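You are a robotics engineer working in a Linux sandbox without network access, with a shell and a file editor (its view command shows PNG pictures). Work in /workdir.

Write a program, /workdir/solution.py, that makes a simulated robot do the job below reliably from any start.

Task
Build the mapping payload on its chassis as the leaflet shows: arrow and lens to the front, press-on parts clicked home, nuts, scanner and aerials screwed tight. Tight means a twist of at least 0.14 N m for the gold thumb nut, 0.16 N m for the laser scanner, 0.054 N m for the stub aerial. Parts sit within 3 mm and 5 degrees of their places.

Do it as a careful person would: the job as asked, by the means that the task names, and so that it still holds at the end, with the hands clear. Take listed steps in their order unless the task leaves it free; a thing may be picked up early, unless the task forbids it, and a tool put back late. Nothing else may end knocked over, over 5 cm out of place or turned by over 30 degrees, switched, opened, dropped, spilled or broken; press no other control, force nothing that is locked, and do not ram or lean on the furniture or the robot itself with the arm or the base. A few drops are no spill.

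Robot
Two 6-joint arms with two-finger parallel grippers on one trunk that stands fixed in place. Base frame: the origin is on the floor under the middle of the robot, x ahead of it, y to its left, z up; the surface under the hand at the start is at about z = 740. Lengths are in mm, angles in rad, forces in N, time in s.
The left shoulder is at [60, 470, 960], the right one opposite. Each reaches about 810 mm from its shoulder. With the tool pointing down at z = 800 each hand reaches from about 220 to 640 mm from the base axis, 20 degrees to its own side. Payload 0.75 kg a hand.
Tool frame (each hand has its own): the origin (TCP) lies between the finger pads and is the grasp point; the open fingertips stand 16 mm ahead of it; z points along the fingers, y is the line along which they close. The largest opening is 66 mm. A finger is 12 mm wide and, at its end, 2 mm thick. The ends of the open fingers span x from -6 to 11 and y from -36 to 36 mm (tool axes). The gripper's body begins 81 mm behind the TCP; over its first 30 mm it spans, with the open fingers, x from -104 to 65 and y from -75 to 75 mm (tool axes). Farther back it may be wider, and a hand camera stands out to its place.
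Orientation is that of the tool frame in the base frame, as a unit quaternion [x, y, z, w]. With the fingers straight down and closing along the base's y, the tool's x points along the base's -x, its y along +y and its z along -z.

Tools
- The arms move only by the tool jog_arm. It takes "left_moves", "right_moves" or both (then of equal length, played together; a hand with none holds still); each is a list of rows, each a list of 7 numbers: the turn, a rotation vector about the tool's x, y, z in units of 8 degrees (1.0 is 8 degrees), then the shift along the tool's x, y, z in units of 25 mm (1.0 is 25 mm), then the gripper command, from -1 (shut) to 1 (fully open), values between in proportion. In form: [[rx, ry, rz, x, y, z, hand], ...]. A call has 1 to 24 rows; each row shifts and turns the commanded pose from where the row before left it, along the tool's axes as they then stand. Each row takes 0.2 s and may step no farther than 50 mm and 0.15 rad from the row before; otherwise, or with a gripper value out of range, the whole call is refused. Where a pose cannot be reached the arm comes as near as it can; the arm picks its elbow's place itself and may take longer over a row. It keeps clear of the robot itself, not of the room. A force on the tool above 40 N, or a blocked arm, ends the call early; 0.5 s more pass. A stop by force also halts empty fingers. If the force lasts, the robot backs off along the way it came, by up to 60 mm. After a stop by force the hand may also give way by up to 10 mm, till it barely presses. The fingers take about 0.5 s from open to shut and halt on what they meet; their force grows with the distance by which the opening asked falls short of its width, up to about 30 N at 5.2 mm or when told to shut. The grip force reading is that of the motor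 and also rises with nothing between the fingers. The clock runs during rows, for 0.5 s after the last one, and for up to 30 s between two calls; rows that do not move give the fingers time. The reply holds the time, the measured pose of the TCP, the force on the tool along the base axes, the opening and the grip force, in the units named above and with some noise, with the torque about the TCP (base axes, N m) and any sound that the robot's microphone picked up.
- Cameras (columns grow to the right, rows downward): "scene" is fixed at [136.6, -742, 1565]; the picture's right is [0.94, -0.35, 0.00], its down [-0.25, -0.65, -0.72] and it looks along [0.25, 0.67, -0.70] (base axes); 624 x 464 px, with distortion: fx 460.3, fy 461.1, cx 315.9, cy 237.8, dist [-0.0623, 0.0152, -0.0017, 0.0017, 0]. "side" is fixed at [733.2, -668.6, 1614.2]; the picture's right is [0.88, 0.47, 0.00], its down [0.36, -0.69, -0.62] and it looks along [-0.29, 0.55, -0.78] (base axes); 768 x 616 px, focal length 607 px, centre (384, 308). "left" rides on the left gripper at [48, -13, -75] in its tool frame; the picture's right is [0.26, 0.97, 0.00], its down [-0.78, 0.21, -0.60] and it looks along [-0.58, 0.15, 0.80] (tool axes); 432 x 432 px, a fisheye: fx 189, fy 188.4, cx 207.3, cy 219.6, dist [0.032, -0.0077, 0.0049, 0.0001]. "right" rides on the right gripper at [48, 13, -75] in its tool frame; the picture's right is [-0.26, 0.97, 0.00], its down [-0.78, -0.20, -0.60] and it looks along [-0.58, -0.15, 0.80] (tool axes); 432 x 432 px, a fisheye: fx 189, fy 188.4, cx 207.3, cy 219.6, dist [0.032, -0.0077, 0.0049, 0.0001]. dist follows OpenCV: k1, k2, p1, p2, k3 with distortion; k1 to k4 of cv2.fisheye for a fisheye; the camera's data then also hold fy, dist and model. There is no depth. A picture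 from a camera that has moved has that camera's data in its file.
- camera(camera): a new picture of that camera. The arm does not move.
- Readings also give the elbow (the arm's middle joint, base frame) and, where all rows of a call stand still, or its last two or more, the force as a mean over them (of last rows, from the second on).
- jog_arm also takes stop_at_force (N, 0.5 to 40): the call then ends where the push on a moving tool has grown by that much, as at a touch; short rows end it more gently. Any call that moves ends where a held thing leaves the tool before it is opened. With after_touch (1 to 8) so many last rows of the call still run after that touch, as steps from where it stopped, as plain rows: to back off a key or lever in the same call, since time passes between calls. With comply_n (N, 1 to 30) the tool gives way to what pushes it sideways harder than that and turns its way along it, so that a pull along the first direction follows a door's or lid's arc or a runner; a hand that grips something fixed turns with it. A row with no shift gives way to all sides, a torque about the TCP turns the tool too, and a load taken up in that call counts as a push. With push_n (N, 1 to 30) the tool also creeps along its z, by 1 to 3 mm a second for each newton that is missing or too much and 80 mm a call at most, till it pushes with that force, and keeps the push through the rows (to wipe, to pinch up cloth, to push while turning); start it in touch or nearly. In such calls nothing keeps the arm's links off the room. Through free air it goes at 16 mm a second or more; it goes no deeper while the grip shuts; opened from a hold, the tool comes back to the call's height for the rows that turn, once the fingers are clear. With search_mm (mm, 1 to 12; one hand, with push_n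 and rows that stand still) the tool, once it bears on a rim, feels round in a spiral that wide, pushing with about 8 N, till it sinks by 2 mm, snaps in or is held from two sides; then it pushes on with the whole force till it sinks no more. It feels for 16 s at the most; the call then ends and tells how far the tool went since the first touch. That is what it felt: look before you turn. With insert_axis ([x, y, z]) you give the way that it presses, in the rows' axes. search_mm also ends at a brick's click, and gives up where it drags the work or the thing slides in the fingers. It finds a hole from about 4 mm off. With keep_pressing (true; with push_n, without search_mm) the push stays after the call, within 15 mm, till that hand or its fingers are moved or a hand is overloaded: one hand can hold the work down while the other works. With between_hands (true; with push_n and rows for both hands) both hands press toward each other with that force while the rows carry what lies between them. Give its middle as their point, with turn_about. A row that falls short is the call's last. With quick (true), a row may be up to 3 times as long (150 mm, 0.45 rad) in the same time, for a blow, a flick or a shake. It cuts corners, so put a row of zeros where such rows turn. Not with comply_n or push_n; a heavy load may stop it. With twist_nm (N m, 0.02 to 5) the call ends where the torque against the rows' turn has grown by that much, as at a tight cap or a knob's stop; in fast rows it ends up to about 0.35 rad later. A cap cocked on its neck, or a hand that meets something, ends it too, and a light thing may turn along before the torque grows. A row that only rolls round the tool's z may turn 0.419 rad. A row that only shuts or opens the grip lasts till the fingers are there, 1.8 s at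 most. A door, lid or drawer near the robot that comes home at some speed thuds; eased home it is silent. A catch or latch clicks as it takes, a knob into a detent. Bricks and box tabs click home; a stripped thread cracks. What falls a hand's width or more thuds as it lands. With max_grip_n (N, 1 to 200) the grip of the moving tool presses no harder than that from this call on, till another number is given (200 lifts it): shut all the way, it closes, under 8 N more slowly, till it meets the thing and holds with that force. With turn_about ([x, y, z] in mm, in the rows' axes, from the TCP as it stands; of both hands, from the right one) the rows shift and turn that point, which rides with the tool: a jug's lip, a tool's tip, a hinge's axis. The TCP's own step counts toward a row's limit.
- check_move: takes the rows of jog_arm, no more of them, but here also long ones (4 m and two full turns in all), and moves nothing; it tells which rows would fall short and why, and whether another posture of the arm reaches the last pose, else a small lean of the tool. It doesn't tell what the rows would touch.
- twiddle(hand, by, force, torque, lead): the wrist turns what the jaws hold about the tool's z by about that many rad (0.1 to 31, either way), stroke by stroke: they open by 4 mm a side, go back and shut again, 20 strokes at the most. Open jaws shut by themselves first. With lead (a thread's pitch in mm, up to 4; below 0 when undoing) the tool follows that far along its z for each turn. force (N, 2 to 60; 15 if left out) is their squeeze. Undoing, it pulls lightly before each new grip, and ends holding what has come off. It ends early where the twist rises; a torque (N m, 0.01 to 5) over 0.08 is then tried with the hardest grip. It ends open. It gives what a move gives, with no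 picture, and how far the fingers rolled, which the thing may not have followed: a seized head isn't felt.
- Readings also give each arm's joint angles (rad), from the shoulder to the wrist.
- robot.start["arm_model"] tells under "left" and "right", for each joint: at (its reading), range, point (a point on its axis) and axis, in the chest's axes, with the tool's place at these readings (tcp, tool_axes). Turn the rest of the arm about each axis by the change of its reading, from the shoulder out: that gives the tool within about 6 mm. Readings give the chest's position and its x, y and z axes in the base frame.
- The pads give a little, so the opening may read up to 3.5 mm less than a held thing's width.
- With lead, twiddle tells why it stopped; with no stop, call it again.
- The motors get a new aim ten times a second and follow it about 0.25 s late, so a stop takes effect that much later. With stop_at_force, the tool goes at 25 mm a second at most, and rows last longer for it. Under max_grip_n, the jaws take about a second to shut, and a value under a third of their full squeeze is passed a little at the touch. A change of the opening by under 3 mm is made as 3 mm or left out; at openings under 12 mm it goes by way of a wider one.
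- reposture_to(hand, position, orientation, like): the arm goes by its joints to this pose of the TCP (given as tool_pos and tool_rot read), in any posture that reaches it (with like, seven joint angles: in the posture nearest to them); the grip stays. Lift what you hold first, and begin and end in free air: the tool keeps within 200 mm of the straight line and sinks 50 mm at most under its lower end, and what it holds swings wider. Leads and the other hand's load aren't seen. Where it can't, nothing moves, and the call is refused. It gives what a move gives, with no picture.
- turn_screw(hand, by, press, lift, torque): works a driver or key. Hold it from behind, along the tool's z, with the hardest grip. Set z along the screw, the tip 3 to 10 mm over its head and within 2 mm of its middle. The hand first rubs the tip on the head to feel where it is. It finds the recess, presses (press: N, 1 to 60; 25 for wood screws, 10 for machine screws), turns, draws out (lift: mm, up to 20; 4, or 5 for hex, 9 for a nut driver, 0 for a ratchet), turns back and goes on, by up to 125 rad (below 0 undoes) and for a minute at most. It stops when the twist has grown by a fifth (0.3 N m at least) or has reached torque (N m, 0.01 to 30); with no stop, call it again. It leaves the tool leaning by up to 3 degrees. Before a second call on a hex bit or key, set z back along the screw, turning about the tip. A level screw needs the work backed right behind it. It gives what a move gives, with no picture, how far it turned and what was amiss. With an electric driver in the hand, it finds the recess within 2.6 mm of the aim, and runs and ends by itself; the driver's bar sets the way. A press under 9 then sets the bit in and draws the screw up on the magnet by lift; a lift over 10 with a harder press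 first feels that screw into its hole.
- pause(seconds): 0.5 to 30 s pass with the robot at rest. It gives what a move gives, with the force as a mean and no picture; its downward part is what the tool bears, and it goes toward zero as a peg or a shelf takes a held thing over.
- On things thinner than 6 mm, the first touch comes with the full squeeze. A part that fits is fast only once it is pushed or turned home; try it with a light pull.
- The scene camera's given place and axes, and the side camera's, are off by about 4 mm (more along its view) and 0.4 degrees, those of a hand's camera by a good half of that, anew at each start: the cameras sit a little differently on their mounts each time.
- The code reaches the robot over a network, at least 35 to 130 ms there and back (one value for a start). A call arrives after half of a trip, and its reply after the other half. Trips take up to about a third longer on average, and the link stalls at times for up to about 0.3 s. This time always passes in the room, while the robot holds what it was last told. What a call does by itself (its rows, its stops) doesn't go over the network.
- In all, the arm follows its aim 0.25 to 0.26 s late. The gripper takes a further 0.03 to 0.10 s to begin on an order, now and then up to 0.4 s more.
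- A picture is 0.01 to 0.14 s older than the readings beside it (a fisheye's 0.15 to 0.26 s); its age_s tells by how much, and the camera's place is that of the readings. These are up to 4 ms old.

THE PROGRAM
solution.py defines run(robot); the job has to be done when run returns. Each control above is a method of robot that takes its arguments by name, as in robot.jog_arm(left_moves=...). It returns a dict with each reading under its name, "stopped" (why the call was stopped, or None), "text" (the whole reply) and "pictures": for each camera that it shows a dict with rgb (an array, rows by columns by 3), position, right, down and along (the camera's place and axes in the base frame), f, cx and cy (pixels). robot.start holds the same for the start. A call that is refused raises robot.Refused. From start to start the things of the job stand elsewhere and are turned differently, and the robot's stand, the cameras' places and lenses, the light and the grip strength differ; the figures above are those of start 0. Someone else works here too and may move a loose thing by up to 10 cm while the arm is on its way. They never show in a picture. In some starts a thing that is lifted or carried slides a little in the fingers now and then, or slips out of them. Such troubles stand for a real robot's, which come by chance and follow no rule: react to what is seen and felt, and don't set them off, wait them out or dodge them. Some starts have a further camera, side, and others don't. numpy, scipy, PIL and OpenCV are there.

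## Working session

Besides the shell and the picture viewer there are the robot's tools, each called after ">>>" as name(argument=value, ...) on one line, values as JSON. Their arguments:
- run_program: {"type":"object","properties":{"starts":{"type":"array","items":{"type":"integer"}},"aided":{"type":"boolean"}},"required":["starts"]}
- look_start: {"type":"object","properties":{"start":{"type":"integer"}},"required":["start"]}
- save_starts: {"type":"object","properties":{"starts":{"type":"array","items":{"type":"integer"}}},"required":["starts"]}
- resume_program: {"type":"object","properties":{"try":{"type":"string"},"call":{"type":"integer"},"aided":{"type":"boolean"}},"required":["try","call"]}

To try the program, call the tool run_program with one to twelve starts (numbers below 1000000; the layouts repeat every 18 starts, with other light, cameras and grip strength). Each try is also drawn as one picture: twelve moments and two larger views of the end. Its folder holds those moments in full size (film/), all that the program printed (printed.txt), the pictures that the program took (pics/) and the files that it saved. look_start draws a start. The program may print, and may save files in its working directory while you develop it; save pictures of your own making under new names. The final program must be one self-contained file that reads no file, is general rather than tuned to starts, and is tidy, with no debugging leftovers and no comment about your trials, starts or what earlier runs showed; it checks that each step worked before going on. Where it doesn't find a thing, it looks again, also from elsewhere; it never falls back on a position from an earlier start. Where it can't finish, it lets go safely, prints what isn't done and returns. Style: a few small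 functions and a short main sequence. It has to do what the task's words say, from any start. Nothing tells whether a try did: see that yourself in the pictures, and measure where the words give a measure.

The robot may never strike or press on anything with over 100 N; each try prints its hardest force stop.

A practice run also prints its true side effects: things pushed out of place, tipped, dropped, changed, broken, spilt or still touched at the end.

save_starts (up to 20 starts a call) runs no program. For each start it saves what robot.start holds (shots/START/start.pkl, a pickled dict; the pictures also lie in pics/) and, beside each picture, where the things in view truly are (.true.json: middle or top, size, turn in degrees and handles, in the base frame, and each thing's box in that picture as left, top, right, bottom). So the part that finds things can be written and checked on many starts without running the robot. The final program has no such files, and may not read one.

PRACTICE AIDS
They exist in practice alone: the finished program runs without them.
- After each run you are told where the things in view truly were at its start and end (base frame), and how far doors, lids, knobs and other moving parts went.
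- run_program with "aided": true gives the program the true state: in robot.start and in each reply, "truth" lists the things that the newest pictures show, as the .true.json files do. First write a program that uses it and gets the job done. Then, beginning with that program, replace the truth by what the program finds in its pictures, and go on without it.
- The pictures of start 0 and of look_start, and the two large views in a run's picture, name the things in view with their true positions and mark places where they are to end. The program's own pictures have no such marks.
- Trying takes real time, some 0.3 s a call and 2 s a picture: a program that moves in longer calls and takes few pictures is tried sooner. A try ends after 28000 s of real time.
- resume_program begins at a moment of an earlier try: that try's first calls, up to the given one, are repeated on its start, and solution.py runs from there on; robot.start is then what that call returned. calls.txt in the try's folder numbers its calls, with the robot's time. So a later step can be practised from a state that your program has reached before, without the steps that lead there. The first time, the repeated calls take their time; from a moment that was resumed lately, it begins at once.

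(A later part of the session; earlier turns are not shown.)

```bash
cd /workdir && cat src/h_skills.py src/i_handle.py
```

```text
# ----------------------------------------------------------------------------
# Moving and looking
# ----------------------------------------------------------------------------

PARKING = {side: shift(300, 450 * np.sign(shoulder[1]), 960) @ DOWN for side, shoulder in SHOULDER.items()}


def height_map(world, margin):
    """Looks up the top of all that stands within margin of some points."""
    heights = np.full((240, 320), TABLE_Z if world.table else TABLE_Z + 100, np.float32)
    heights[:36] = 840

    def cells(points):
        return tuple(np.moveaxis(((points[..., :2] + [0, 800]) / 5).astype(int).clip(0, [239, 319]), -1, 0))

    for thing in world.things:
        if not thing.holder and not thing.lost:
            points = carry(thing.pose, thing.shape.skin)
            np.maximum.at(heights, cells(points), points[:, 2])
    heights = cv2.dilate(heights, cv2.getStructuringElement(cv2.MORPH_ELLIPSE, (2 * (margin // 5) + 1,) * 2))
    return lambda points: heights[cells(points)]


def route(world, hand, goal, margin=25):
    """Joints that take the tool up, over all that is in the way, and down to the goal."""
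    ends = np.array([hand.true_joints, solve(hand.side, goal)])
    count = int(max(norm(goal[:3, 3] - hand.pose[:3, 3]) / 15, np.abs(ends[1] - ends[0]).max() / 0.08)) + 2
    tools = np.array([tool_pose(hand.side, joints) for joints in np.linspace(*ends, count)])
    tools[:, :3, 3] = np.linspace(hand.pose[:3, 3], goal[:3, 3], count)
    skin = hand_shape(hand.side, round(max(hand.gap, hand.opening))).skin[::4]
    if hand.load:
        skin = np.vstack([skin, carry(hand.load.place, hand.load.shape.skin)])
    points = skin @ tools[:, :3, :3].swapaxes(1, 2) + tools[:, None, :3, 3]
    unseen = TABLE_Z + 55 * (norm(goal[:2, 3] - hand.pose[:2, 3]) > 50)
    needed = tools[:, 2, 3] + (height_map(world, margin)(points).clip(unseen) + margin - points[..., 2]).max(1).clip(0)
    tools[:, 2, 3] = np.minimum(np.maximum.accumulate(needed), np.maximum.accumulate(needed[::-1])[::-1])
    tools = np.concatenate([line(hand.pose, tools[0]), tools[1:-1], line(tools[-1], goal)])
    path = np.unwrap(solve(hand.side, tools), axis=0).clip(LOWEST - 0.12, HIGHEST + 0.04)
    return [joints - hand.error(joints) for joints in path]


def line(start, end, spacing=8):
    """Tool poses along the straight way between two."""
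    step = difference(start, end)
    return np.array([nudged(start, k * step) for k in np.linspace(0, 1, int(norm(step[:3]) / spacing) + 2)])


def travel(world, hand, goal):
    hand.follow(route(world, hand, goal), 0.085)


def glide(hand, goal, rest=1, free=True):
    """Takes the tool straight to a pose, through free air or else into touch."""
    hand.follow([hand.joints_for(pose) for pose in line(hand.pose, goal)[1:]], 0.028, rest, None if free else 0.0)


def settle(hand, goal, point, slack, tries=3):
    """Comes down on a pose, anew if a point of the tool misses its place by more than slack (across, up)."""
    for left in range(tries - 1, -1, -1):
        glide(hand, goal)
        miss = carry(hand.pose, point) - carry(goal, point)
        if not left or (norm(miss[:2]) < slack[0] and abs(miss[2]) < slack[1]):
            return miss
        glide(hand, shift(z=8) @ goal, rest=0)


def viewpoint(world, hand, target, distance, swing=0, lean=0, roll=0):
    """A tool pose within reach from which the camera sees a point past the fingertips, or None.

    The angles count from the way the arm reaches out; the lean is changed as far as need be."""
    leans = np.arange(-30, 66, 5)
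    behind = shift(*(distance * np.array([0.2, 0, -0.98]) - MOUNT[hand.side][:3, 3]))
    spot = shift(*target) @ turn("z", heading(target - SHOULDER[hand.side]) + swing)
    tools = np.array([spot @ turn("y", -angle) @ DOWN @ turn("z", roll) @ behind for angle in leans])
    points = hand_shape(hand.side, 66).skin[::4] @ tools[:, :3, :3].swapaxes(1, 2) + tools[:, None, :3, 3]
    free = (points[..., 2] - height_map(world, 20)(points)).min(1) > 20
    if world.table:
        free &= on_table(world, points, -130).all(1)
    costs = np.where(free & (leeway(solve(hand.side, tools)) > 0.1), np.abs(leans - lean), np.inf)
    return tools[costs.argmin()] if np.isfinite(costs.min()) else None


def look(world, hand, *things):
    """Takes a picture and fits the things to it; tells how well each of them fits."""
    picture = world.shoot(hand)
    return [(world.fit_load if thing and thing.holder else world.fit)(picture, thing) for thing in things]


def other(world, hand):
    return world.hands[hand is world.hands[0]]


def parked(hand):
    return norm(hand.pose[:3, 3] - PARKING[hand.side][:3, 3]) < 40


def park(world, hand):
    if not parked(hand):
        travel(world, hand, PARKING[hand.side])


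def overlook(hand, x, y, lean):
    """A tool pose high over the hand's own half of the table."""
    return shift(x, y * np.sign(SHOULDER[hand.side][1]), 975) @ turn("y", -lean) @ DOWN


def find_chassis(world, hand):
    """Looks for the chassis with a hand whose errors are not yet known."""
    for spot in [(440, 60, 15), (400, -20, 20), (440, 160, 20), (340, 60, 25)]:
        travel(world, hand, overlook(hand, *spot))
        picture = world.shoot(hand)
        world.fit(picture, None)
        sight, shape = Sight(picture, world.scene(hand)[-2:]), SHAPES["chassis"]
        pose = sight.match(shape, shift(500, 0, TABLE_Z), lattice(240, 41)).pose
        pose = max((sight.match(shape, pose @ turn("z", yaw), lattice(16, 9)) for yaw in range(-9, 10, 3)), key=lambda find: find.score).pose
        unknown = world.chassis.lost
        if unknown:
            world.reset(world.chassis, shift(*pose[:3, 3]), spread(40, 0.2, 0.05, 0.15))
        if world.fit(picture, world.chassis, pose) >= 0.3:
            return
        world.chassis.lost = unknown
    raise Setback("the chassis is not to be seen")


def calibrate(world, hand):
    """Learns an arm's errors by looking at the chassis from all round."""
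    middle = carry(world.chassis.pose, [0, 60 * np.sign(SHOULDER[hand.side][1]), PLATE_Z])
    for view in [(240, 0, 15, 0), (230, 40, 25, 0), (220, 20, 25, 80), (230, -40, 35, 20), (220, -20, 15, -80), (220, 0, 25, -150)]:
        pose = viewpoint(world, hand, middle, *view)
        if pose is not None:
            travel(world, hand, pose)
            look(world, hand, None, world.chassis)


def survey(world, hand):
    """Pictures of the hand's half of the table."""
    pictures = []
    park(world, other(world, hand))
    for spot in [(480, 40, 30), (500, 250, 30), (500, 470, 25), (400, 480, 5), (380, 260, 10), (280, 60, 5), (290, 330, 0)]:
        travel(world, hand, overlook(hand, *spot))
        pictures.append(world.shoot(hand))
        world.fit(pictures[-1], world.chassis)
    return pictures


def get_bearings(world):
    """Learns the errors of both arms, and where everything lies."""
    pictures = []
    for hand in world.hands:
        park(world, other(world, hand))
        find_chassis(world, hand)
        calibrate(world, hand)
        pictures += survey(world, hand)
    take_stock(world, pictures)


def close_ups(world, point, distance, count=2):
    """Pictures of a point from several sides, by the arm that is better placed for them."""
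    offers = []
    for hand in world.hands:
        views = (viewpoint(world, hand, point, far * distance, swing, 15) for far in (1, 1.3, 1.7) for swing in (25, -25, 0))
        poses = list(itertools.islice((pose for pose in views if pose is not None), count))
        cost = abs(norm((point - SHOULDER[hand.side])[:2]) - 380) + 100 * parked(hand) - 500 * len(poses)
        offers.append((cost, hand, sorted(poses, key=lambda pose: norm(pose[:3, 3] - hand.pose[:3, 3]))))
    _, hand, poses = min(offers, key=lambda offer: offer[0])
    park(world, other(world, hand))
    pictures = []
    for pose in poses:
        travel(world, hand, pose)
        pictures.append(world.shoot(hand))
    return pictures


def inspect(world, thing):
    """Looks at a loose part from near by, to see just how it lies; tells whether it is still there."""
    pictures = close_ups(world, thing.centre, max(150, 2 * thing.shape.radius))
    thing.lost = True
    sights, spot = sights_of(world, pictures), under(ground_of(world, thing.centre, 60), thing.centre)
    ways = [shift(*-spot) @ thing.pose] + usual_ways(thing.kind) + attitudes(thing.kind)[1:] * (thing.setbacks > 0)
    find = judged(world, sights, thing, spot, ways) if sights else Find(0, None)
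    if find.score > SURE:
        fitted(world, sights, thing, find.pose)
    note(world, "inspect", thing.kind, find.score, truly(world, thing))
    return not thing.lost


def search(world, thing):
    """Looks for a lost part round where it was last seen, and then all over the table."""
    last = np.r_[np.clip(thing.centre[:2], *world.table), TABLE_Z]
    for reach in (160, np.inf):
        pictures = close_ups(world, last, 250, 3) if reach < np.inf else [p for hand in world.hands for p in survey(world, hand)]
        sights, ways = sights_of(world, pictures), usual_ways(thing.kind) + attitudes(thing.kind)[1:]
        for find in candidates(world, sights, ground_of(world, last, reach), thing, ways, 1)[:2] if sights else ():
            note(world, "search", thing.kind, reach, find.score, find.pose[:3, 3])
            fitted(world, sights, thing, find.pose)
            if inspect(world, thing):
                return
    raise Setback(f"the {thing.kind} is nowhere to be seen")
# ----------------------------------------------------------------------------
# Taking parts up, setting them down and pressing them home
# ----------------------------------------------------------------------------

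def grasp(world, thing, hold, slack=14):
    """Shuts the fingers on a part."""
    hand, drawn_in = hold.hand, 2.0 * (thing.kind == "damper")
    grip = hold.grip._replace(pose=hold.grip.pose @ shift(z=-drawn_in))
    park(world, other(world, hand))
    thing.place = thing.place @ min(variants(thing.kind), key=lambda v: norm(difference(thing.pose @ v, hold.part)[3:]))
    hand.opening = min(grip.width + slack, 66)
    clear = carry(thing.pose, thing.shape.points)[:, 2].max() - carry(thing.pose @ grip.pose, TIP)[2]
    travel(world, hand, shift(z=clear + 22) @ thing.pose @ grip.pose)
    if look(world, hand, thing)[0] < 0.3:
        raise Setback(f"the {thing.kind} is not where it was")
    glide(hand, shift(z=12) @ thing.pose @ grip.pose)
    look(world, hand, thing)
    miss = settle(hand, thing.pose @ grip.pose, TIP, (1.3, 1.0))
    quality = look(world, hand, thing)[0]
    note(world, "at", thing.kind, hand.side, "miss", miss, "q", quality)
    if norm(miss) > 4:
        raise Setback(f"the fingers do not get round the {thing.kind}")
    hand.grip(0)
    if not 0.55 * grip.width - 2 < hand.gap < grip.width + 8:
        raise Setback(f"the fingers missed the {thing.kind}")
    centred = inverse(hand.pose) @ thing.pose
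    centred[1:3, 3] -= carry(centred @ grip.pose, TIP)[1], drawn_in
    world.reset(thing, hand.pose @ centred, spread(0.3, 0.3, 1, 1), hand)
    world.loosen(thing, max(drawn_in, 0.8), 4)
    hand.load = thing


def take(world, thing, hold):
    """Grips a part and lifts it."""
    hand = hold.hand
    grasp(world, thing, hold)
    glide(hand, shift(z=30) @ hand.pose)
    quality = look(world, hand, thing)[0]
    note(world, "held", quality, difference(inverse(hold.grip.pose), thing.place) * DEG, "gap", hand.gap, "of", hold.grip.width)
    if quality < 0.18 or norm(carry(thing.place @ hold.grip.pose, TIP) - TIP) > 5.5:
        raise Setback(f"the {thing.kind} lies askew in the fingers")


def bent(hand, point, force):
    """How far the joints give when the tool pushes straight down on a point."""
    return jacobian(hand.side, hand.true_joints, point)[2] * -force / 1000 / STIFFNESS


def bear(hand, point, force, rest=3):
    """Pushes straight down on a point, from where the joints were last led."""
    aim = hand.aimed(hand.goal, hand.way) + bent(hand, point, force)
    hand.send([(hand.aim + aim) / 2] * (rest > 0) + [aim] * max(rest, 1))


def relax(hand):
    """Takes the push off, and leaves the tool where it is."""
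    hand.goal, hand.way = hand.joints.copy(), np.zeros(6)
    hand.send(np.linspace(hand.aim, hand.aimed(hand.goal, hand.way), 3)[1:])


def let_go(world, hand, slack=8):
    """Opens the fingers and lifts them off what they held."""
    relax(hand)
    if hand.load:
        world.reset(hand.load, hand.load.pose, spread(1.5, 1.5, 2, 3))
    hand.load = None
    hand.grip(hand.gap + 2 + slack)
    glide(hand, shift(z=30) @ hand.pose)


def set_down(world, thing, hold):
    """Puts the held part on the table."""
    hand = hold.hand
    travel(world, hand, shift(z=20) @ hold.part @ inverse(thing.place))
    look(world, hand, thing)
    glide(hand, shift(z=6) @ hold.part @ inverse(thing.place))
    glide(hand, shift(z=-1) @ hold.part @ inverse(thing.place), free=False)
    bear(hand, thing.centre, 1.5)
    note(world, "set down", difference(hold.part, thing.pose) * DEG)
    where = thing.pose[:2, 3] - hold.part[:2, 3]
    let_go(world, hand, 12)
    world.reset(thing, shift(*where) @ hold.part, spread(2.5, 0.2, 0.3, 8))
    quality = look(world, hand, thing)[0]
    note(world, "lies", quality, truly(world, thing))
    if quality < 0.4:
        raise Setback(f"the {thing.kind} did not stay as it was put")


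def put_aside(world, hand):
    """Puts the held part on an open spot of the table, by whatever grip it is held."""
    thing, arm = hand.load, world.hands.index(hand)
    grip = [Grip(inverse(thing.place), hand.gap, 0)]
    stations = sorted((Station(world, thing, pose, 12, grip) for pose in rests(world, thing)), key=lambda station: station.cost[arm, 0])
    station = min((station.check() for station in stations[:12]), key=lambda station: station.cost[arm, 0], default=None)
    if station and np.isfinite(station.cost[arm, 0]):
        return set_down(world, thing, station.hold(arm, 0))
    spot = min(free_spots(world, thing)[0], key=lambda spot: abs(norm(spot - SHOULDER[hand.side][:2]) - 380))
    pose = shift(*spot, TABLE_Z) @ turn("z", heading(spot - SHOULDER[hand.side][:2])) @ DOWN @ thing.place
    bottom = min(carry(pose, thing.shape.points)[:, 2].min(), TABLE_Z - TIP[2] - 1)
    return set_down(world, thing, Hold(hand, None, shift(z=TABLE_Z - bottom) @ pose))


def bring(world, thing, goal):
    """Takes a part up by a grip that suits its seat, putting it down to grip it anew if need be."""
    for _ in range(5):
        leg = plan(world, thing, goal)
        note(world, "PLAN", thing.kind, leg.cost, leg.take.hand.side, leg.last, (leg.take.part @ leg.take.grip.pose)[:3, 2], (leg.put.part @ leg.put.grip.pose)[:3, 2], leg.put.part[:3, 3])
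        if not np.isfinite(leg.cost):
            break
        take(world, thing, leg.take)
        if leg.last:
            return leg.put
        set_down(world, thing, leg.put)
    raise Setback(f"there is no way to grip the {thing.kind}")


class Fitting:
    """A held part on its way into its seat on a base. Offsets count outward from the arm, across, and up."""

    def __init__(self, world, thing, base, seat, rim):
        self.world, self.thing, self.base, self.seat, self.hand = world, thing, base, seat, thing.holder
        self.rim, self.top = rim, rim - 0.8
        self.axes = turn("z", heading((base.pose @ seat)[:3, 3] - SHOULDER[self.hand.side]))[:3, :3]

    def tool(self, *offset):
        return shift(*self.axes @ offset) @ self.base.pose @ self.seat @ inverse(self.thing.place)

    @property
    def offset(self):
        return (self.thing.pose - self.base.pose @ self.seat)[:3, 3] @ self.axes

    @property
    def snapped(self):
        return self.world.clicks > 0

    def look(self):
        """Looks at the part and at what it goes on; tells how well the part is seen."""
        qualities = look(self.world, self.hand, *dict.fromkeys([self.world.chassis, self.base, self.thing]))
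        note(self.world, "look", *qualities, self.offset, truly(self.world, self.thing))
        return qualities[-1]

    def lean_on(self, force, *offset, rest=1):
        """Leads the part to an offset while it bears down."""
        goal = self.hand.joints_for(self.tool(*offset))
        self.hand.way = np.where(np.abs(goal - self.hand.goal) > 3e-4, np.sign(goal - self.hand.goal), self.hand.way)
        self.hand.way[1], self.hand.goal = 1, goal
        bear(self.hand, self.thing.pose[:3, 3], force, rest)

    def sweep(self, lane, reach, force=3.0):
        """Sets the part on the rim short of the opening and slides it outward; tells whether it went in."""
        rim, hand = self.rim, self.hand
        glide(hand, self.tool(-reach - 1, lane, rim + 3))
        lane -= np.clip(self.offset[1] - lane, -1, 1) / 2
        glide(hand, self.tool(-reach - 0.5, lane, rim - 2), rest=0, free=False)
        self.lean_on(force, -reach - 0.5, lane, min(self.offset[2], rim - 1))
        track = [self.offset]
        for ahead in np.arange(-reach + 0.5, reach + 4):
            self.top = max(self.top, self.offset[2])
            blocked = self.offset[0] < ahead - 4.5 and self.offset[2] < rim - 0.5
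            if self.snapped or blocked or self.offset[2] < min(self.top - 2.2, rim) or self.offset[0] > reach:
                break
            self.lean_on(force, ahead, lane, self.offset[2], rest=0)
            track.append(self.offset)
        note(self.world, "sweep", lane, " ".join("(%.1f %.1f %.1f)" % tuple(t) for t in track), self.snapped, blocked)
        return self.snapped or blocked or self.offset[2] < min(self.top - 2.2, rim)

    def sink(self):
        """Follows the part down as far as it goes under a light push; tells whether it is seen to be in."""
        hand = self.hand
        while self.offset[2] > 2.5 and not self.snapped:
            height = self.offset[2]
            glide(hand, self.tool(*self.offset[:2], max(height - 8, 1)), rest=0, free=False)
            bear(hand, self.thing.pose[:3, 3], 3)
            note(self.world, "sink", self.offset, hand.force)
            if self.offset[2] > height - 1:
                break
        hand.goal = hand.joints.copy()
        self.look()
        return self.snapped or (norm(self.offset[:2]) < 4.5 and self.offset[2] < min(self.rim + 0.5, 10))

    def enter(self):
        """Comes near in stages, looking at the part and its base, and feels for the opening lane by lane."""
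        travel(self.world, self.hand, self.tool(-6, 0, self.rim + 25))
        self.look()
        for lane, reach in [(0, 3), (1.8, 3), (-1.8, 3), (0.6, 4.5), (-0.6, 4.5), (3.4, 4), (-3.4, 4)]:
            glide(self.hand, self.tool(-reach - 3, lane, self.rim + 9))
            self.look()
            if self.sweep(lane, reach) and self.sink():
                return
            glide(self.hand, self.tool(*self.offset[:2], self.rim + 12), rest=0, free=False)
        raise Setback(f"the {self.thing.kind} does not go in")


def force_home(world, hand, point, most, clicks):
    """Pushes down on a point harder and harder, till the count of clicks is reached."""
    start = hand.pose
    for force in range(6, most + 1, 3):
        if world.clicks >= clicks or hand.stopped or norm(hand.force) > 33:
            break
        bear(hand, point, force)
        note(world, "push", force, difference(start, hand.pose)[:3], hand.force, world.clicks, (hand.stopped or "")[:60])


def pokes(thing, spot):
    """Tool poses that set the lowest corner of the shut fingertips on a spot of a part."""
    out = [Grip(shift(*spot) @ turn("z", azimuth) @ turn("y", lean) @ DOWN @ shift(*-TIP + [np.clip(lean / 3, -4.6, 4.6), 0, 0]), 0, 0)
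           for azimuth in ALL_ROUND for lean in range(-60, 61, 5)]
    return clear_of(out, thing.shape.skin[thing.shape.skin[:, 2] > spot[2] + 1], 0, 2.5)


def push_on(world, thing, most, clicks):
    """Presses on the middle of a part with the shut fingertips, if they can get at it."""
    spot = (500 - thing.shape.cast(np.array([0.1, 0.1, 500]), -UP[None])[0][0]) * UP
    station = Station(world, thing, thing.pose, 0, pokes(thing, spot)).check()
    if not np.isfinite(station.cost.min()):
        return
    hand, grip = station.hold(*lowest(station.cost))[:2]
    park(world, other(world, hand))
    hand.opening = 0
    travel(world, hand, shift(z=20) @ thing.pose @ grip.pose)
    look(world, hand, thing)
    settle(hand, shift(z=3) @ thing.pose @ grip.pose, TIP, (1.2, 2.0))
    glide(hand, shift(z=-1) @ thing.pose @ grip.pose, rest=0, free=False)
    force_home(world, hand, carry(thing.pose, spot), most, clicks)
    relax(hand)
    glide(hand, shift(z=25) @ hand.pose)
```

```bash
cd /workdir && cat src/j_screw.py src/k_job.py
```

```text
# ----------------------------------------------------------------------------
# Screwing: strokes about the upright axis of the thread, with the tool leaning as need be
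# ----------------------------------------------------------------------------

Thread = collections.namedtuple("Thread", "pitch turns twist squeeze")
THREADS = {"nut": Thread(0.8, 6, 0.14, 200), "scanner": Thread(1.27, 3, 0.16, 14), "aerial": Thread(0.7, 3, 0.054, 200)}


def about(point, degrees):
    return shift(*point) @ turn("z", degrees) @ shift(*-point)


def swing(hand, tool, pivot, start, end, push=None):
    """Turns a tool pose about an upright axis from one angle to another."""
    angles = start + (end - start) * eased(int(abs(end - start) / 7.4) + (4 if abs(end - start) > 15 else 2))
    path = np.array([hand.joints_for(about(pivot, angle) @ tool) for angle in angles])
    if np.abs(np.diff([hand.joints, *path], axis=0)).max() > 1:
        raise Setback(f"the {hand.side} wrist cannot turn that far")
    hand.lead(path, 0, push)


def twist(hand):
    """The torque against a clockwise turn about the upright, as the wrist feels it."""
    return hand.torque @ hand.pose[:3, 2] / hand.pose[2, 2]


def regrip(fitting, hold, angle, width, looking):
    """Opens the fingers, takes them back by an angle and shuts them on the part again."""
    world, thing, hand = fitting.world, fitting.thing, fitting.hand
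    hand.grip(width + 10)
    swing(hand, thing.pose @ hold.grip.pose, thing.pose[:3, 3], -angle, 0)
    world.doubt[thing.slot, thing.slot] += spread(0, 0.3, 0, 0)
    if looking and fitting.look() < 0.2:
        raise Setback(f"the {thing.kind} has left its thread")
    note(world, "regrip", carry(hand.pose, TIP) - carry(thing.pose @ hold.grip.pose, TIP))
    if norm(carry(hand.pose, TIP) - carry(thing.pose @ hold.grip.pose, TIP)) > 1.5:
        glide(hand, thing.pose @ hold.grip.pose)
    hand.grip(0, max_grip_n=THREADS[thing.kind].squeeze)
    if abs(hand.gap - width) > 4:
        raise Setback(f"the fingers missed the {thing.kind}")


def stroke(fitting, most, easy):
    """Turns the part by up to most degrees; near the end of the thread bit by bit, feeling for the twist to rise.

    Returns the angle, and how often the twist was enough. The twists of easy running are added to easy."""
    thing, hand, thread = fitting.thing, fitting.hand, THREADS[fitting.thing.kind]
    tool, pivot, angle, firm = hand.pose, thing.pose[:3, 3], 0.0, 0
    push = bent(hand, pivot, 3 if thing.turns < 1 else 0.5)
    while angle < most - 4 and not (angle and hand.stopped):
        running = 360 * (thread.turns - thing.turns) - 20
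        step = min(max(running, 13), most - angle)
        swing(hand, tool, pivot, -angle, -angle - step, push)
        angle, thing.turns = angle + step, thing.turns + step / 360
        note(fitting.world, "stroke", thing.turns, "twist", twist(hand), twist(hand) - np.median(easy), difference(about(pivot, -angle) @ tool, hand.pose) * DEG, hand.force, hand.gap)
        if running > 13:
            easy.append(twist(hand))
        elif twist(hand) - np.median(easy) > 1.15 * thread.twist:
            firm, most = firm + 1, min(most, angle + 39)
    if hand.stopped and (running > 13 or norm(hand.force) > 30):
        raise Setback(f"the {hand.side} arm was held up")
    return angle, firm


def screw(fitting, hold):
    """Turns a part that stands on its thread, stroke by stroke, till it is tight and the pads slip on it."""
    world, thing, hand, thread = fitting.world, fitting.thing, fitting.hand, THREADS[fitting.thing.kind]
    world.attach(thing, fitting.base, shift(z=fitting.offset[2]) @ fitting.seat, spread(0.3, 1.0, 0.5, 0.1))
    hand.load, width, easy, firm = None, hand.gap, [0.05], 0
    for count in itertools.count():
        angle, felt = stroke(fitting, hold.stroke, easy)
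        firm += felt
        if thing.turns > thread.turns + (0.3 if firm > 2 else 2.5):
            break
        thing.place = shift(z=-np.clip(fitting.offset[2], 0, thread.pitch * angle / 360)) @ thing.place
        regrip(fitting, hold, angle, width, count % 2 == 0)
    hand.grip(width + 10, max_grip_n=200)
    let_go(world, hand, 0)
    if fitting.look() < 0.2 or fitting.offset[2] > (3 if firm > 2 else 1.5):
        thing.turns = thread.turns - 1
        raise Setback(f"the {thing.kind} does not get tight")
# ----------------------------------------------------------------------------
# The job: each part, what it goes on, its seat there, and how far above the seat it meets the rim
# ----------------------------------------------------------------------------

Step = collections.namedtuple("Step", "kind base seat rim")
JOB = (
    [Step("damper", "chassis", shift(x, y, PLATE_Z), 6) for x, y in DAMPER_PINS]
    + [Step("deck", "chassis", shift(z=PLATE_Z + 17), 5.8),
       Step("board", "deck", shift(z=3.3), 4.6),
       Step("heat sink", "board", shift(z=9.5), 6.7),
       Step("fan", "heat sink", shift(z=14), 4),
       Step("camera", "deck", shift(0, -78, 3.3), 4.5),
       Step("motion sensor", "deck", shift(0, 79, 3.3), 4.5),
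       Step("bridge", "deck", shift(z=3.3), 58.6)]
    + [Step("nut", "bridge", shift(0, y, 46), 13) for y in DECK_STUDS]
    + [Step("scanner", "bridge", shift(z=46), 7.5),
       Step("drive", "chassis", shift(-54, 0, PLATE_Z), 11.7)]
    + [Step("marker", "chassis", shift(x, y, PLATE_Z + height), 6) for x, y, height in POSTS]
    + [Step("aerial", "chassis", shift(x, y, PLATE_Z + 3.7), 7.3) for x, y in AERIAL_STUDS])

CLICKING = ("damper", "board", "fan", "camera", "drive", "marker")


def misfit(fitting):
    """How far the released part is seen to be off its seat at the worst, sideways and upward."""
    thing, seat = fitting.thing, fitting.base.pose @ fitting.seat
    points = thing.shape.points * ([1, 1, 1] if SYMMETRY.get(thing.kind, 360) else [0, 0, 1])
    misses = carry(thing.pose, points) - carry(seat, points)
    note(fitting.world, "misfit", norm(misses[:, :2]).max(), misses[:, 2].max(), truly(fitting.world, thing))
    return norm(misses[:, :2]).max(), misses[:, 2].max()


def press(fitting):
    """Presses a part that is in its opening home, lets go, and sees to it that it sits."""
    world, thing, hand = fitting.world, fitting.thing, fitting.hand
    clicking = thing.kind in CLICKING
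    force_home(world, hand, thing.pose[:3, 3], 15 if clicking else 6, 1)
    let_go(world, hand)
    seen = fitting.look()
    across, up = misfit(fitting)
    if not (clicking and fitting.snapped) and (seen < 0.25 or across > 4.5):
        raise Setback(f"the {thing.kind} is not on its seat")
    if not fitting.snapped if clicking else up > 2.5:
        push_on(world, thing, 33 if clicking else 12, 1)
    for part in reversed([part for part in world.built if part.kind in CLICKING]):
        if world.clicks < 0:
            push_on(world, part, 24, 0)
    if not fitting.snapped if clicking else up > 2.5:
        raise Setback(f"the {thing.kind} is not yet home")


def in_opening(thing, seat, rim):
    """Whether a part already stands in its opening, the right way round."""
    misses = np.array([difference(seat @ variant, thing.pose) for variant in variants(thing.kind)])
    return norm(misses[0, :2]) < 3.5 and -3 < misses[0, 2] < min(rim, 9) and norm(misses[:, 3:]).min() < 0.2


def install(world, thing, step):
    base = next(part for part in world.things if part.kind == step.base)
    if thing.lost or not inspect(world, thing):
        search(world, thing)
    goal = (Turning if step.kind in THREADS else Station)(world, thing, base.pose @ step.seat, 8).check()
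    placed = in_opening(thing, goal.pose, step.rim)
    hold = goal.hold(*lowest(goal.cost)) if placed else bring(world, thing, goal)
    if placed:
        grasp(world, thing, hold, 8)
    fitting = Fitting(world, thing, base, step.seat @ inverse(goal.pose) @ hold.part, step.rim)
    if not placed:
        thing.turns = 0.0
        fitting.enter()
    if step.kind in THREADS:
        screw(fitting, hold)
    else:
        press(fitting)
    world.attach(thing, base, fitting.seat, spread(0.5, 0.6, 0.4, 0.4))
    world.built.append(thing)
    fitting.look()


def recover(world):
    """Frees both hands: what they hold goes back on the table."""
    for hand in world.hands:
        for _ in range(3):
            with contextlib.suppress(Setback):
                if not hand.load and hand.opening == 0 and hand.gap > 1.5:
                    hand.grip(hand.gap + 12, max_grip_n=200)
                if not parked(hand):
                    glide(hand, shift(z=np.clip(950 - hand.pose[2, 3], 0, 70)) @ hand.pose, free=False)
                    hand.anchor()
                if hand.load:
                    look(world, hand, hand.load)
                    put_aside(world, hand)
                break


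def build(world, step):
    """Builds one part in, with several tries; tells whether that worked."""
    seat = (next(part for part in world.things if part.kind == step.base).pose @ step.seat)[:3, 3]
    for hand in world.hands:
        hand.clicks = 0
    for _ in range(8):
        loose = [part for part in world.things if part.kind == step.kind and part not in world.built]
        thing = min(loose, key=lambda part: norm(part.centre - seat) + 200 * (part.setbacks // 3))
        try:
            install(world, thing, step)
            return True
        except Setback as setback:
            note(world, "SETBACK", setback)
            thing.setbacks += 1
            recover(world)
    return False


def run(robot):
    world, left = World(robot), list(JOB)
    try:
        get_bearings(world)
        while left and build(world, left[0]):
            left.pop(0)
    except Setback as setback:
        print(f"Stopped: {setback}.")
    recover(world)
    for hand in world.hands:
        with contextlib.suppress(Setback):
            park(world, hand)
    print("Not built in: " + ", ".join(step.kind for step in left) + "." if left else "The payload is built.")
```

```bash
cd /workdir && cat src/g_plan.py
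```

```text
# ----------------------------------------------------------------------------
# Planning: which arm takes a part, by which grip, and by way of which spots
# ----------------------------------------------------------------------------

Grip = collections.namedtuple("Grip", "pose width cost")
Hold = collections.namedtuple("Hold", "hand grip part stroke", defaults=[0])
Leg = collections.namedtuple("Leg", "cost take put last")
DOWN = turn("y", 180)
REGRIP = 3.0


def grips(spot, width, azimuths, floor=None, inset=4.5, most=55, cost=0.0):
    """Grips on a spot of a part, closing along y turned by each azimuth, leaning by up to most degrees.

    The fingertips go inset beyond the spot or, given a floor, down to that height on the part."""
    out = []
    for azimuth, lean in itertools.product(azimuths, range(-most, most + 1, 5)):
        sine, cosine = abs(np.sin(np.radians(lean))), np.cos(np.radians(lean))
        depth = inset if floor is None else (spot[2] - floor - 5 * sine) / cosine
        out.append(Grip(shift(*spot) @ turn("z", azimuth) @ turn("y", lean) @ DOWN @ shift(*(depth * UP - TIP)), width, cost))
    return out


ALONG_X, ALONG_Y, ALL_ROUND = (90, 270), (0, 180), range(0, 360, 10)
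GRIPS = {
    "damper": [g._replace(cost=3.0 * (g.pose[2, 0] > -0.3)) for g in grips((0, 0, 8), 16, [0], inset=5.5, most=135)],
    "deck": [g for y in (0, 15, -15, 30, -30) for g in grips((0, y, 2.5), 58, ALONG_X, floor=0.5, cost=abs(y) / 30)],
    "board": [g for y in (0, 18, -18, 25, -25) for g in grips((0, y, 4), 45, ALONG_X, floor=1.0, cost=abs(y) / 30)],
    "heat sink": grips((0, 0, 10), 42, ALONG_X + ALONG_Y, floor=4),
    "fan": grips((0, 0, 6), 40, [0], floor=1.5),
    "motion sensor": grips((0, 0, 13), 22, ALONG_X, floor=7) + grips((0, 0, 13), 20, ALONG_Y, floor=7),
    "camera": grips((0, 0, 20), 22, ALONG_Y, floor=13) + grips((-8.2, 0, 18), 40.4, ALONG_X, most=135, cost=0.3),
    "bridge": [g for y in (0, 15, -15, 30, -30) for g in grips((0, y, 44), 48, ALONG_X, inset=4, cost=abs(y) / 30)],
    "nut": grips((0, 0, 9), 20, [0], floor=4.5),
    "scanner": grips((0, 0, 45), 56, [0], inset=5),
    "marker": grips((0, 0, 12), 18, [0]),
    "drive": [g for z in (28, 35) for g in grips((-1.5, 0, z), 34, ALONG_Y, inset=4, most=135)] + grips((0, 0, 35), 12, ALONG_X),
    "aerial": [g for z, width in ((32, 13.5), (48, 10), (58, 9.4), (68, 8.8)) for g in grips((0, 0, z), width, [0], most=60, cost=(z - 32) / 14)],
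}


def rough_grips(thing):
    """Grips from any side that are good enough to bring a part to a better spot."""
    if thing.kind == "deck":
        return [g for y in DECK_STUDS for azimuth in ALL_ROUND
                for g in grips((0, y, 28), 4.6, [azimuth], inset=12, cost=3 * np.sin(np.radians(azimuth)) ** 2)]
    if thing.kind == "bridge" and thing.pose[2, 2] > 0.9:
        return grips((0, 0, 50), 9.4, ALL_ROUND, floor=46.5)
    out = []
    for azimuth in ALL_ROUND:
        points = carry(turn("z", -azimuth) @ thing.pose, thing.shape.points)
        low, high = points.min(0), points.max(0)
        floors = {low[2] + 1.5: 0, high[2] - 7: 0.4, high[2] - 5: 1.5}
        for floor, offset in itertools.product(floors, (0, 0.2, -0.2)) if high[1] - low[1] < 57 else ():
            spot = np.r_[(low + high)[:2] / 2, floor + 3] + [offset * (high[0] - low[0]), 0, 0]
            out += grips(carry(turn("z", azimuth), spot), high[1] - low[1], [azimuth], floor, cost=3 * abs(offset) + floors[floor])
    return [grip._replace(pose=inverse(thing.pose) @ grip.pose) for grip in out]


def variants(kind):
    period = SYMMETRY.get(kind, 360) or 15
    return np.array([turn("z", angle) for angle in range(0, 360, period)])


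class Field:
    """A shape's distances on a grid, to look many points up at once."""

    def __init__(self, shape, step):
        self.low, self.step = (shape.low - 12).astype(np.float32), step
        xs, ys, zs = (np.arange(a, b + 12, step) for a, b in zip(self.low, shape.high))
        plane = np.stack(np.meshgrid(0, ys, zs, indexing="ij"), -1).reshape(-1, 3)
        self.values = np.array([shape.distance(plane + [x, 0, 0]).reshape(len(ys), -1) for x in xs], np.float32)

    def __call__(self, points):
        cells = ((points - self.low) / self.step + 0.5).astype(np.int16).clip(0, np.array(self.values.shape, np.int16) - 1)
        return self.values[cells[..., 0], cells[..., 1], cells[..., 2]]


@functools.lru_cache(None)
def hand_fields():
    solids = hand_shape("right", 0).solids
    return Field(Shape(solids[0:4:2]), 1.0), Field(Shape(solids[4:]), 3.0)


def room(side, tools, gaps, points):
    """How near the hand comes to any of the points, for each tool pose and opening."""
    finger, body = hand_fields()
    found = np.full(len(tools), 12.0)
    for first in range(0, len(tools) * (len(points) > 0), 64):
        some = slice(first, first + 64)
        local = (points - tools[some, None, :3, 3]).astype(np.float32) @ tools[some, :3, :3].astype(np.float32)
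        local[..., 1] *= 1 if side == "right" else -1
        found[some] = body(local).min(1) - 3
        local[..., 1] = np.abs(local[..., 1]) - gaps[some, None] / 2
        found[some] = np.minimum(found[some], finger(local).min(1))
    return found


def corners(side, tools, gaps):
    """The corners of a hand for each tool pose and opening, and which of them are on the fingers."""
    shut, ajar = hand_shape(side, 0).points, hand_shape(side, 1).points
    return (shut + gaps[:, None, None] * (ajar - shut)) @ tools[:, :3, :3].swapaxes(1, 2) + tools[:, None, :3, 3], shut[:, 2] > -60


def above_table(side, tools, gaps):
    """How far the fingertips stay above the table, and the rest of the hand off the table and the robot's body."""
    points, fingers = corners(side, tools, gaps)
    x, _, z = np.moveaxis(points, -1, 0)
    off_body = np.maximum(x - 195, z - 850 - 300 * (np.abs(tools[:, 1, 3:]) > 330))
    return z[:, fingers].min(1) - TABLE_Z, np.minimum(np.where(fingers, np.inf, z - TABLE_Z), off_body + 3).min(1)


def headroom(side, tools, gaps, relief):
    """How far the corners of a hand stay above the broad faces of a relief."""
    points, fingers = corners(side, tools, gaps)
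    return (points[..., 2] - relief(points) - 3 * ~fingers).min(1)


def relief_of(world, near, but):
    """Looks up the tops of what stands about a spot, less 2 mm all round."""
    scene = [(thing.shape, thing.pose) for thing in world.known if thing is not but and not thing.holder]
    tops = from_above(scene, near + lattice(200, 161))[0].reshape(161, 161)
    tops = np.pad(cv2.erode(np.where(tops > TABLE_Z, tops, 0), np.ones((3, 3))), 1)
    return lambda points: tops[tuple(np.moveaxis(((points - near)[..., :2] / 2.5 + 81.5).astype(int).clip(0, 162), -1, 0))]


def obstacles(world, near, but, reach=230):
    """Points on all that stands about a spot, the nearest closest together."""
    points = np.vstack([carry(t.pose, t.shape.skin) for t in world.known if t is not but and not t.holder])
    away = norm((points - near)[:, :2])
    points, away = points[away < reach], away[away < reach]
    cells = np.c_[away < 55, (points / np.where(away < 55, 2.0, 6.0)[:, None]).round()]
    return points[np.unique(cells, axis=0, return_index=True)[1]]


def strain(hand, tools, caution):
    """The cost of tool poses to the arm: infinite out of reach, high when stretched or leaning far."""
    joints = solve(hand.side, tools) - hand.errors[OFFSETS]
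    lean = np.arccos(np.clip(-tools[..., 2, 2], -1, 1))
    return np.where(leeway(joints) > 0, 0.6 * lean ** 2 + 1.2 * np.exp(-leeway(joints) / caution), np.inf)


def clear_of(some, points, slack, least):
    """Those of some grips that keep clear of points on the part itself."""
    poses, widths, _ = (np.array(column) for column in zip(*some))
    return list(itertools.compress(some, np.minimum(*(room(side, poses, widths + slack, points) for side in SHOULDER)) > least))


@functools.lru_cache(None)
def firm_grips(kind):
    return clear_of(GRIPS[kind], SHAPES[kind].skin, 6, 1)


class Station:
    """A pose of a part, with the cost of holding it there for each arm and grip; after setbacks, other grips get a chance."""

    caution = 0.15

    def __init__(self, world, thing, pose, slack=14, rough=None):
        self.world, self.thing, self.pose, self.checked = world, thing, pose, False
        self.grips = rough or firm_grips(thing.kind)
        self.parts = pose[None] if rough else pose @ variants(thing.kind)
        poses, widths, costs = (np.array(column) for column in zip(*self.grips))
        self.tools = (self.parts[:, None] @ poses).reshape(-1, 4, 4)
        self.gaps = np.tile(np.minimum(widths + slack, 66), len(self.parts))
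        self.each = np.full((2, len(self.tools)), np.inf)
        for each, hand in zip(self.each, world.hands):
            free = np.flatnonzero((self.tools[:, 2, 2] < -0.4) & (norm(self.tools[:, :3, 3] - HAND * self.tools[:, :3, 2] - SHOULDER[hand.side]) < 606))
            if len(free):
                tips, body = above_table(hand.side, self.tools[free], self.gaps[free])
                near = np.where((tips > 0.2) & (body > 3), np.exp(-(body.clip(3) - 3) / 5), np.inf)
                each[free] = strain(hand, self.tools[free], self.caution) + near + costs[free % len(costs)] / 2
        self.each += 0.5 * thing.setbacks * world.whims.random(self.each.shape)

    @property
    def cost(self):
        return self.each.reshape(2, len(self.parts), -1).min(1)

    def check(self):
        """Adds what it costs to come near other things."""
        middle = carry(self.pose, self.thing.shape.centre)
        points, relief = obstacles(self.world, middle, self.thing), relief_of(self.world, middle, self.thing)
        for costs, hand in zip(self.each, self.world.hands):
            free = np.isfinite(costs)
            poses = hand.side, self.tools[free], self.gaps[free]
            left = np.minimum(room(*poses, points), headroom(*poses, relief))
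            costs[free] += np.where(left > -1.2, 3 * np.exp(-left / 2.5) + 8 * (left < 0.4), np.inf)
        self.checked = True
        return self

    def hold(self, arm, grip):
        variant = self.each[arm].reshape(len(self.parts), -1)[:, grip].argmin()
        return Hold(self.world.hands[arm], self.grips[grip], self.parts[variant])


class Turning(Station):
    """The seat of a threaded part: a grip is the better there, the longer the clockwise stroke that it allows."""

    caution = 0.3

    def check(self):
        each = super().check().each.reshape(2, len(self.parts), -1)
        joints = np.array([solve(side, self.tools) for side in SHOULDER]).reshape(*each.shape, 6)
        steps = np.abs(joints - np.roll(joints, 1, axis=1))
        each += np.where(steps.max(-1) < 0.75, steps @ [8, 8, 4, 3, 3, 0], np.inf)
        strokes = np.arange(2, 17)
        worst = np.maximum.accumulate([np.roll(each, k, axis=1) for k in range(17)])[strokes]
        totals = worst + 16 / strokes[:, None, None, None]
        self.each, self.strokes = totals.min(0).reshape(2, -1), 15 * strokes[totals.argmin(0)]
        return self

    def hold(self, arm, grip):
        variant = self.each[arm].reshape(len(self.parts), -1)[:, grip].argmin()
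        return super().hold(arm, grip)._replace(stroke=self.strokes[arm, variant, grip])


def on_table(world, points, margin):
    low, high = world.table
    return ((points[..., :2] > np.add(low, margin)) & (points[..., :2] < np.subtract(high, margin))).all(-1)


def free_spots(world, thing):
    """A few open spots of the table: good for the left arm, for the right one, and for both."""
    spots = np.array(list(itertools.product(range(240, 601, 20), range(-440, 441, 20))), float)
    spots = spots[on_table(world, spots, 25 + thing.shape.radius / 2)]
    points = obstacles(world, np.zeros(3), thing, np.inf)
    tree = cKDTree(points[:, :2])
    size = np.sort(thing.shape.high - thing.shape.low)[1] / 2
    opening = np.minimum(tree.query(spots)[0] - size, 110)
    misses = [np.abs(norm(spots - shoulder[:2]) - 450) for shoulder in SHOULDER.values()]
    chosen = []
    for miss in (np.maximum(*misses), *misses):
        score = np.where(opening > 18, opening - 0.7 * miss, -np.inf)
        for _ in range(3):
            for spot in chosen:
                score[norm(spots - spot) < 55] = -np.inf
            if np.isfinite(score.max()):
                chosen.append(spots[score.argmax()])
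    return chosen, points


def rests(world, thing):
    """Poses on open spots of the table, where the part can be put down and taken anew."""
    spots, points = free_spots(world, thing)
    ways = [turn("z", yaw) for yaw in range(0, SYMMETRY.get(thing.kind, 360) or 1, 30)]
    if thing.pose[2, 2] < 0.7:
        ways += [turn("z", yaw) @ shift(*-thing.centre[:2], -TABLE_Z) @ thing.pose for yaw in range(0, 360, 30)]
    poses = [shift(*spot, TABLE_Z) @ way for spot, way in itertools.product(spots, ways)]
    low, high = thing.shape.low - 14, thing.shape.high + 14
    return [pose for pose in poses for local in [carry(inverse(pose), points)]
            if not ((local > low) & (local < high)).all(1).any() and on_table(world, carry(pose, thing.shape.points), 12).all()]


def lowest(costs):
    return np.unravel_index(costs.argmin(), costs.shape)


def onward(stations, goal):
    """For each station: the cost from there to the goal, with a further regrip at most, and the stations that this leans on."""
    costs = np.array([station.cost for station in stations])
    direct = (costs + goal.cost).min((1, 2))
    second = costs + direct[:, None, None] + REGRIP
    by_second = (costs + second.min(0)).reshape(len(costs), -1)
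    helpers = second.argmin(0).ravel()[by_second.argmin(1)]
    leaning = [[station, stations[k]] if far < near else [station] for station, k, far, near in zip(stations, helpers, by_second.min(1), direct)]
    return np.minimum(direct, by_second.min(1)), leaning


def first_leg(start, puts, stations, goal, limit):
    """The cheapest way to take the part and put it on one of the stations, if it costs less than limit in all."""
    while True:
        costs, leaning = onward(stations, goal)
        totals = start.cost + np.array([put.cost for put in puts]) + costs[:, None, None] + REGRIP
        index, arm, grip = lowest(totals)
        unchecked = [station for station in [puts[index], *leaning[index]] if not station.checked]
        if totals.min() >= limit:
            return None
        if not unchecked:
            return Leg(totals.min(), start.hold(arm, grip), puts[index].hold(arm, grip), False)
        unchecked[0].check()


def plan(world, thing, goal):
    """The first leg of the cheapest way of a part to its seat."""
    start = Station(world, thing, thing.pose).check()
    best = lowest(start.cost + goal.cost)
    leg = Leg((start.cost + goal.cost)[best], start.hold(*best), goal.hold(*best), True)
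    stations = [Station(world, thing, pose) for pose in rests(world, thing)] if leg.cost > REGRIP + goal.cost.min() + 0.5 else []
    if stations:
        leg = first_leg(start, stations, stations, goal, leg.cost) or leg
    rough = rough_grips(thing) if stations and start.cost.min() > 2.5 else []
    if rough:
        costs = Station(world, thing, thing.pose, 9, rough).check().cost.min(0)
        rough = [rough[k] for k in np.argsort(costs)[:12]]
        alike = [s for s in stations if s.pose[2, :3] @ thing.pose[2, :3] > 0.85]
        puts = [Station(world, thing, s.pose, 12, rough) for s in stations]
        for put, station in zip(puts, stations):
            put.each += 1.5 if station in alike else np.inf
        leg = first_leg(Station(world, thing, thing.pose, 9, rough).check(), puts, stations, goal, leg.cost) or leg
    return leg
```

```bash
cd /workdir && grep -n "CHECKPOINT step[456] " runs/033_start7/notes.txt; awk '/CHECKPOINT step4 /,/CHECKPOINT step5 /' runs/033_start7/notes.txt | cut -c1-330
```

```text
140:275 465s CHECKPOINT step4 call 275
165:327 536s CHECKPOINT step5 call 327
185:361 581s CHECKPOINT step6 call 361
275 465s CHECKPOINT step4 call 275
279 474s inspect deck 0.77 TRUE [599 397 779] d[-4  6  0] yaw 92(0) tilt 20(20) foot 740
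279 474s PLAN deck 5.18 left False [-0. -0. -1.] [-0.17  0.3  -0.94] [460. 440. 740.]
285 484s at deck left miss [ 0.2   0.64 -0.43] q 0.56
288 487s load 0.26 0.27
288 487s held 0.26 [-5.69  0.23  1.29 -0.97 -8.24  0.24] gap 4.30 of 4.60
290 492s load 0.20 0.31
293 497s set down [ 2.97 -0.93  2.26  0.24 -0.36 -0.49]
297 501s lies 0.62 TRUE [464 441 771] d[-5  4  0] yaw -146(1) tilt 0(0) foot 740
297 501s PLAN deck 0.26 left True [-0.14 -0.1  -0.98] [ 0.   -0.17 -0.98] [453.78  54.57 783.04]
303 510s at deck left miss [-0.5  -0.51  0.12] q 0.57
306 513s load 0.56 0.56
306 513s held 0.56 [-1.    0.12  0.16 -0.1  -0.   -0.06] gap 57.50 of 58
308 518s load 0.62 0.62
308 518s look 0.53 0.62 [-6.46  0.95 28.25] TRUE [451  55 841] d[-1  4  1] yaw -90(0) tilt 1(0) foot 809
310 520s load 0.62 0.63
310 520s look 0.56 0.62 [-6.4   0.24 14.  ] TRUE [451  55 827] d[-2  4  1] yaw -90(1) tilt 0(0) foot 795
318 528s sweep 0.50 (-1.5 -1.0 6.2) (-1.5 -1.0 6.2) (-1.5 -1.0 6.2) (-1.4 -1.0 6.1) (-1.2 -1.0 6.1) (-0.0 -0.6 3.0) False False
320 531s sink [ 0.68 -0.28 -0.27] [ 3.6  -1.35  8.94]
321 531s load 0.61 0.62
321 531s look 0.55 0.61 [-0.25 -0.32  0.26] TRUE [455  50 814] d[-2  4  0] yaw -90(1) tilt 0(0) foot 782
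322 533s push 6 [ 0.56 -0.44 -0.33] [ 0.5   1.42 12.67] 0 
326 536s look 0.59 0.70 [-0.14 -0.48  0.31] TRUE [455  50 814] d[-2  4  0] yaw -90(1) tilt 0(0) foot 782
326 536s misfit 0.57 0.68 TRUE [455  50 814] d[-2  4  0] yaw -90(1) tilt 0(0) foot 782
327 536s look 0.58 0.70 [-0.15 -0.46  0.22] TRUE [455  50 814] d[-2  4  0] yaw -90(1) tilt 0(0) foot 782
327 536s CHECKPOINT step5 call 327
```

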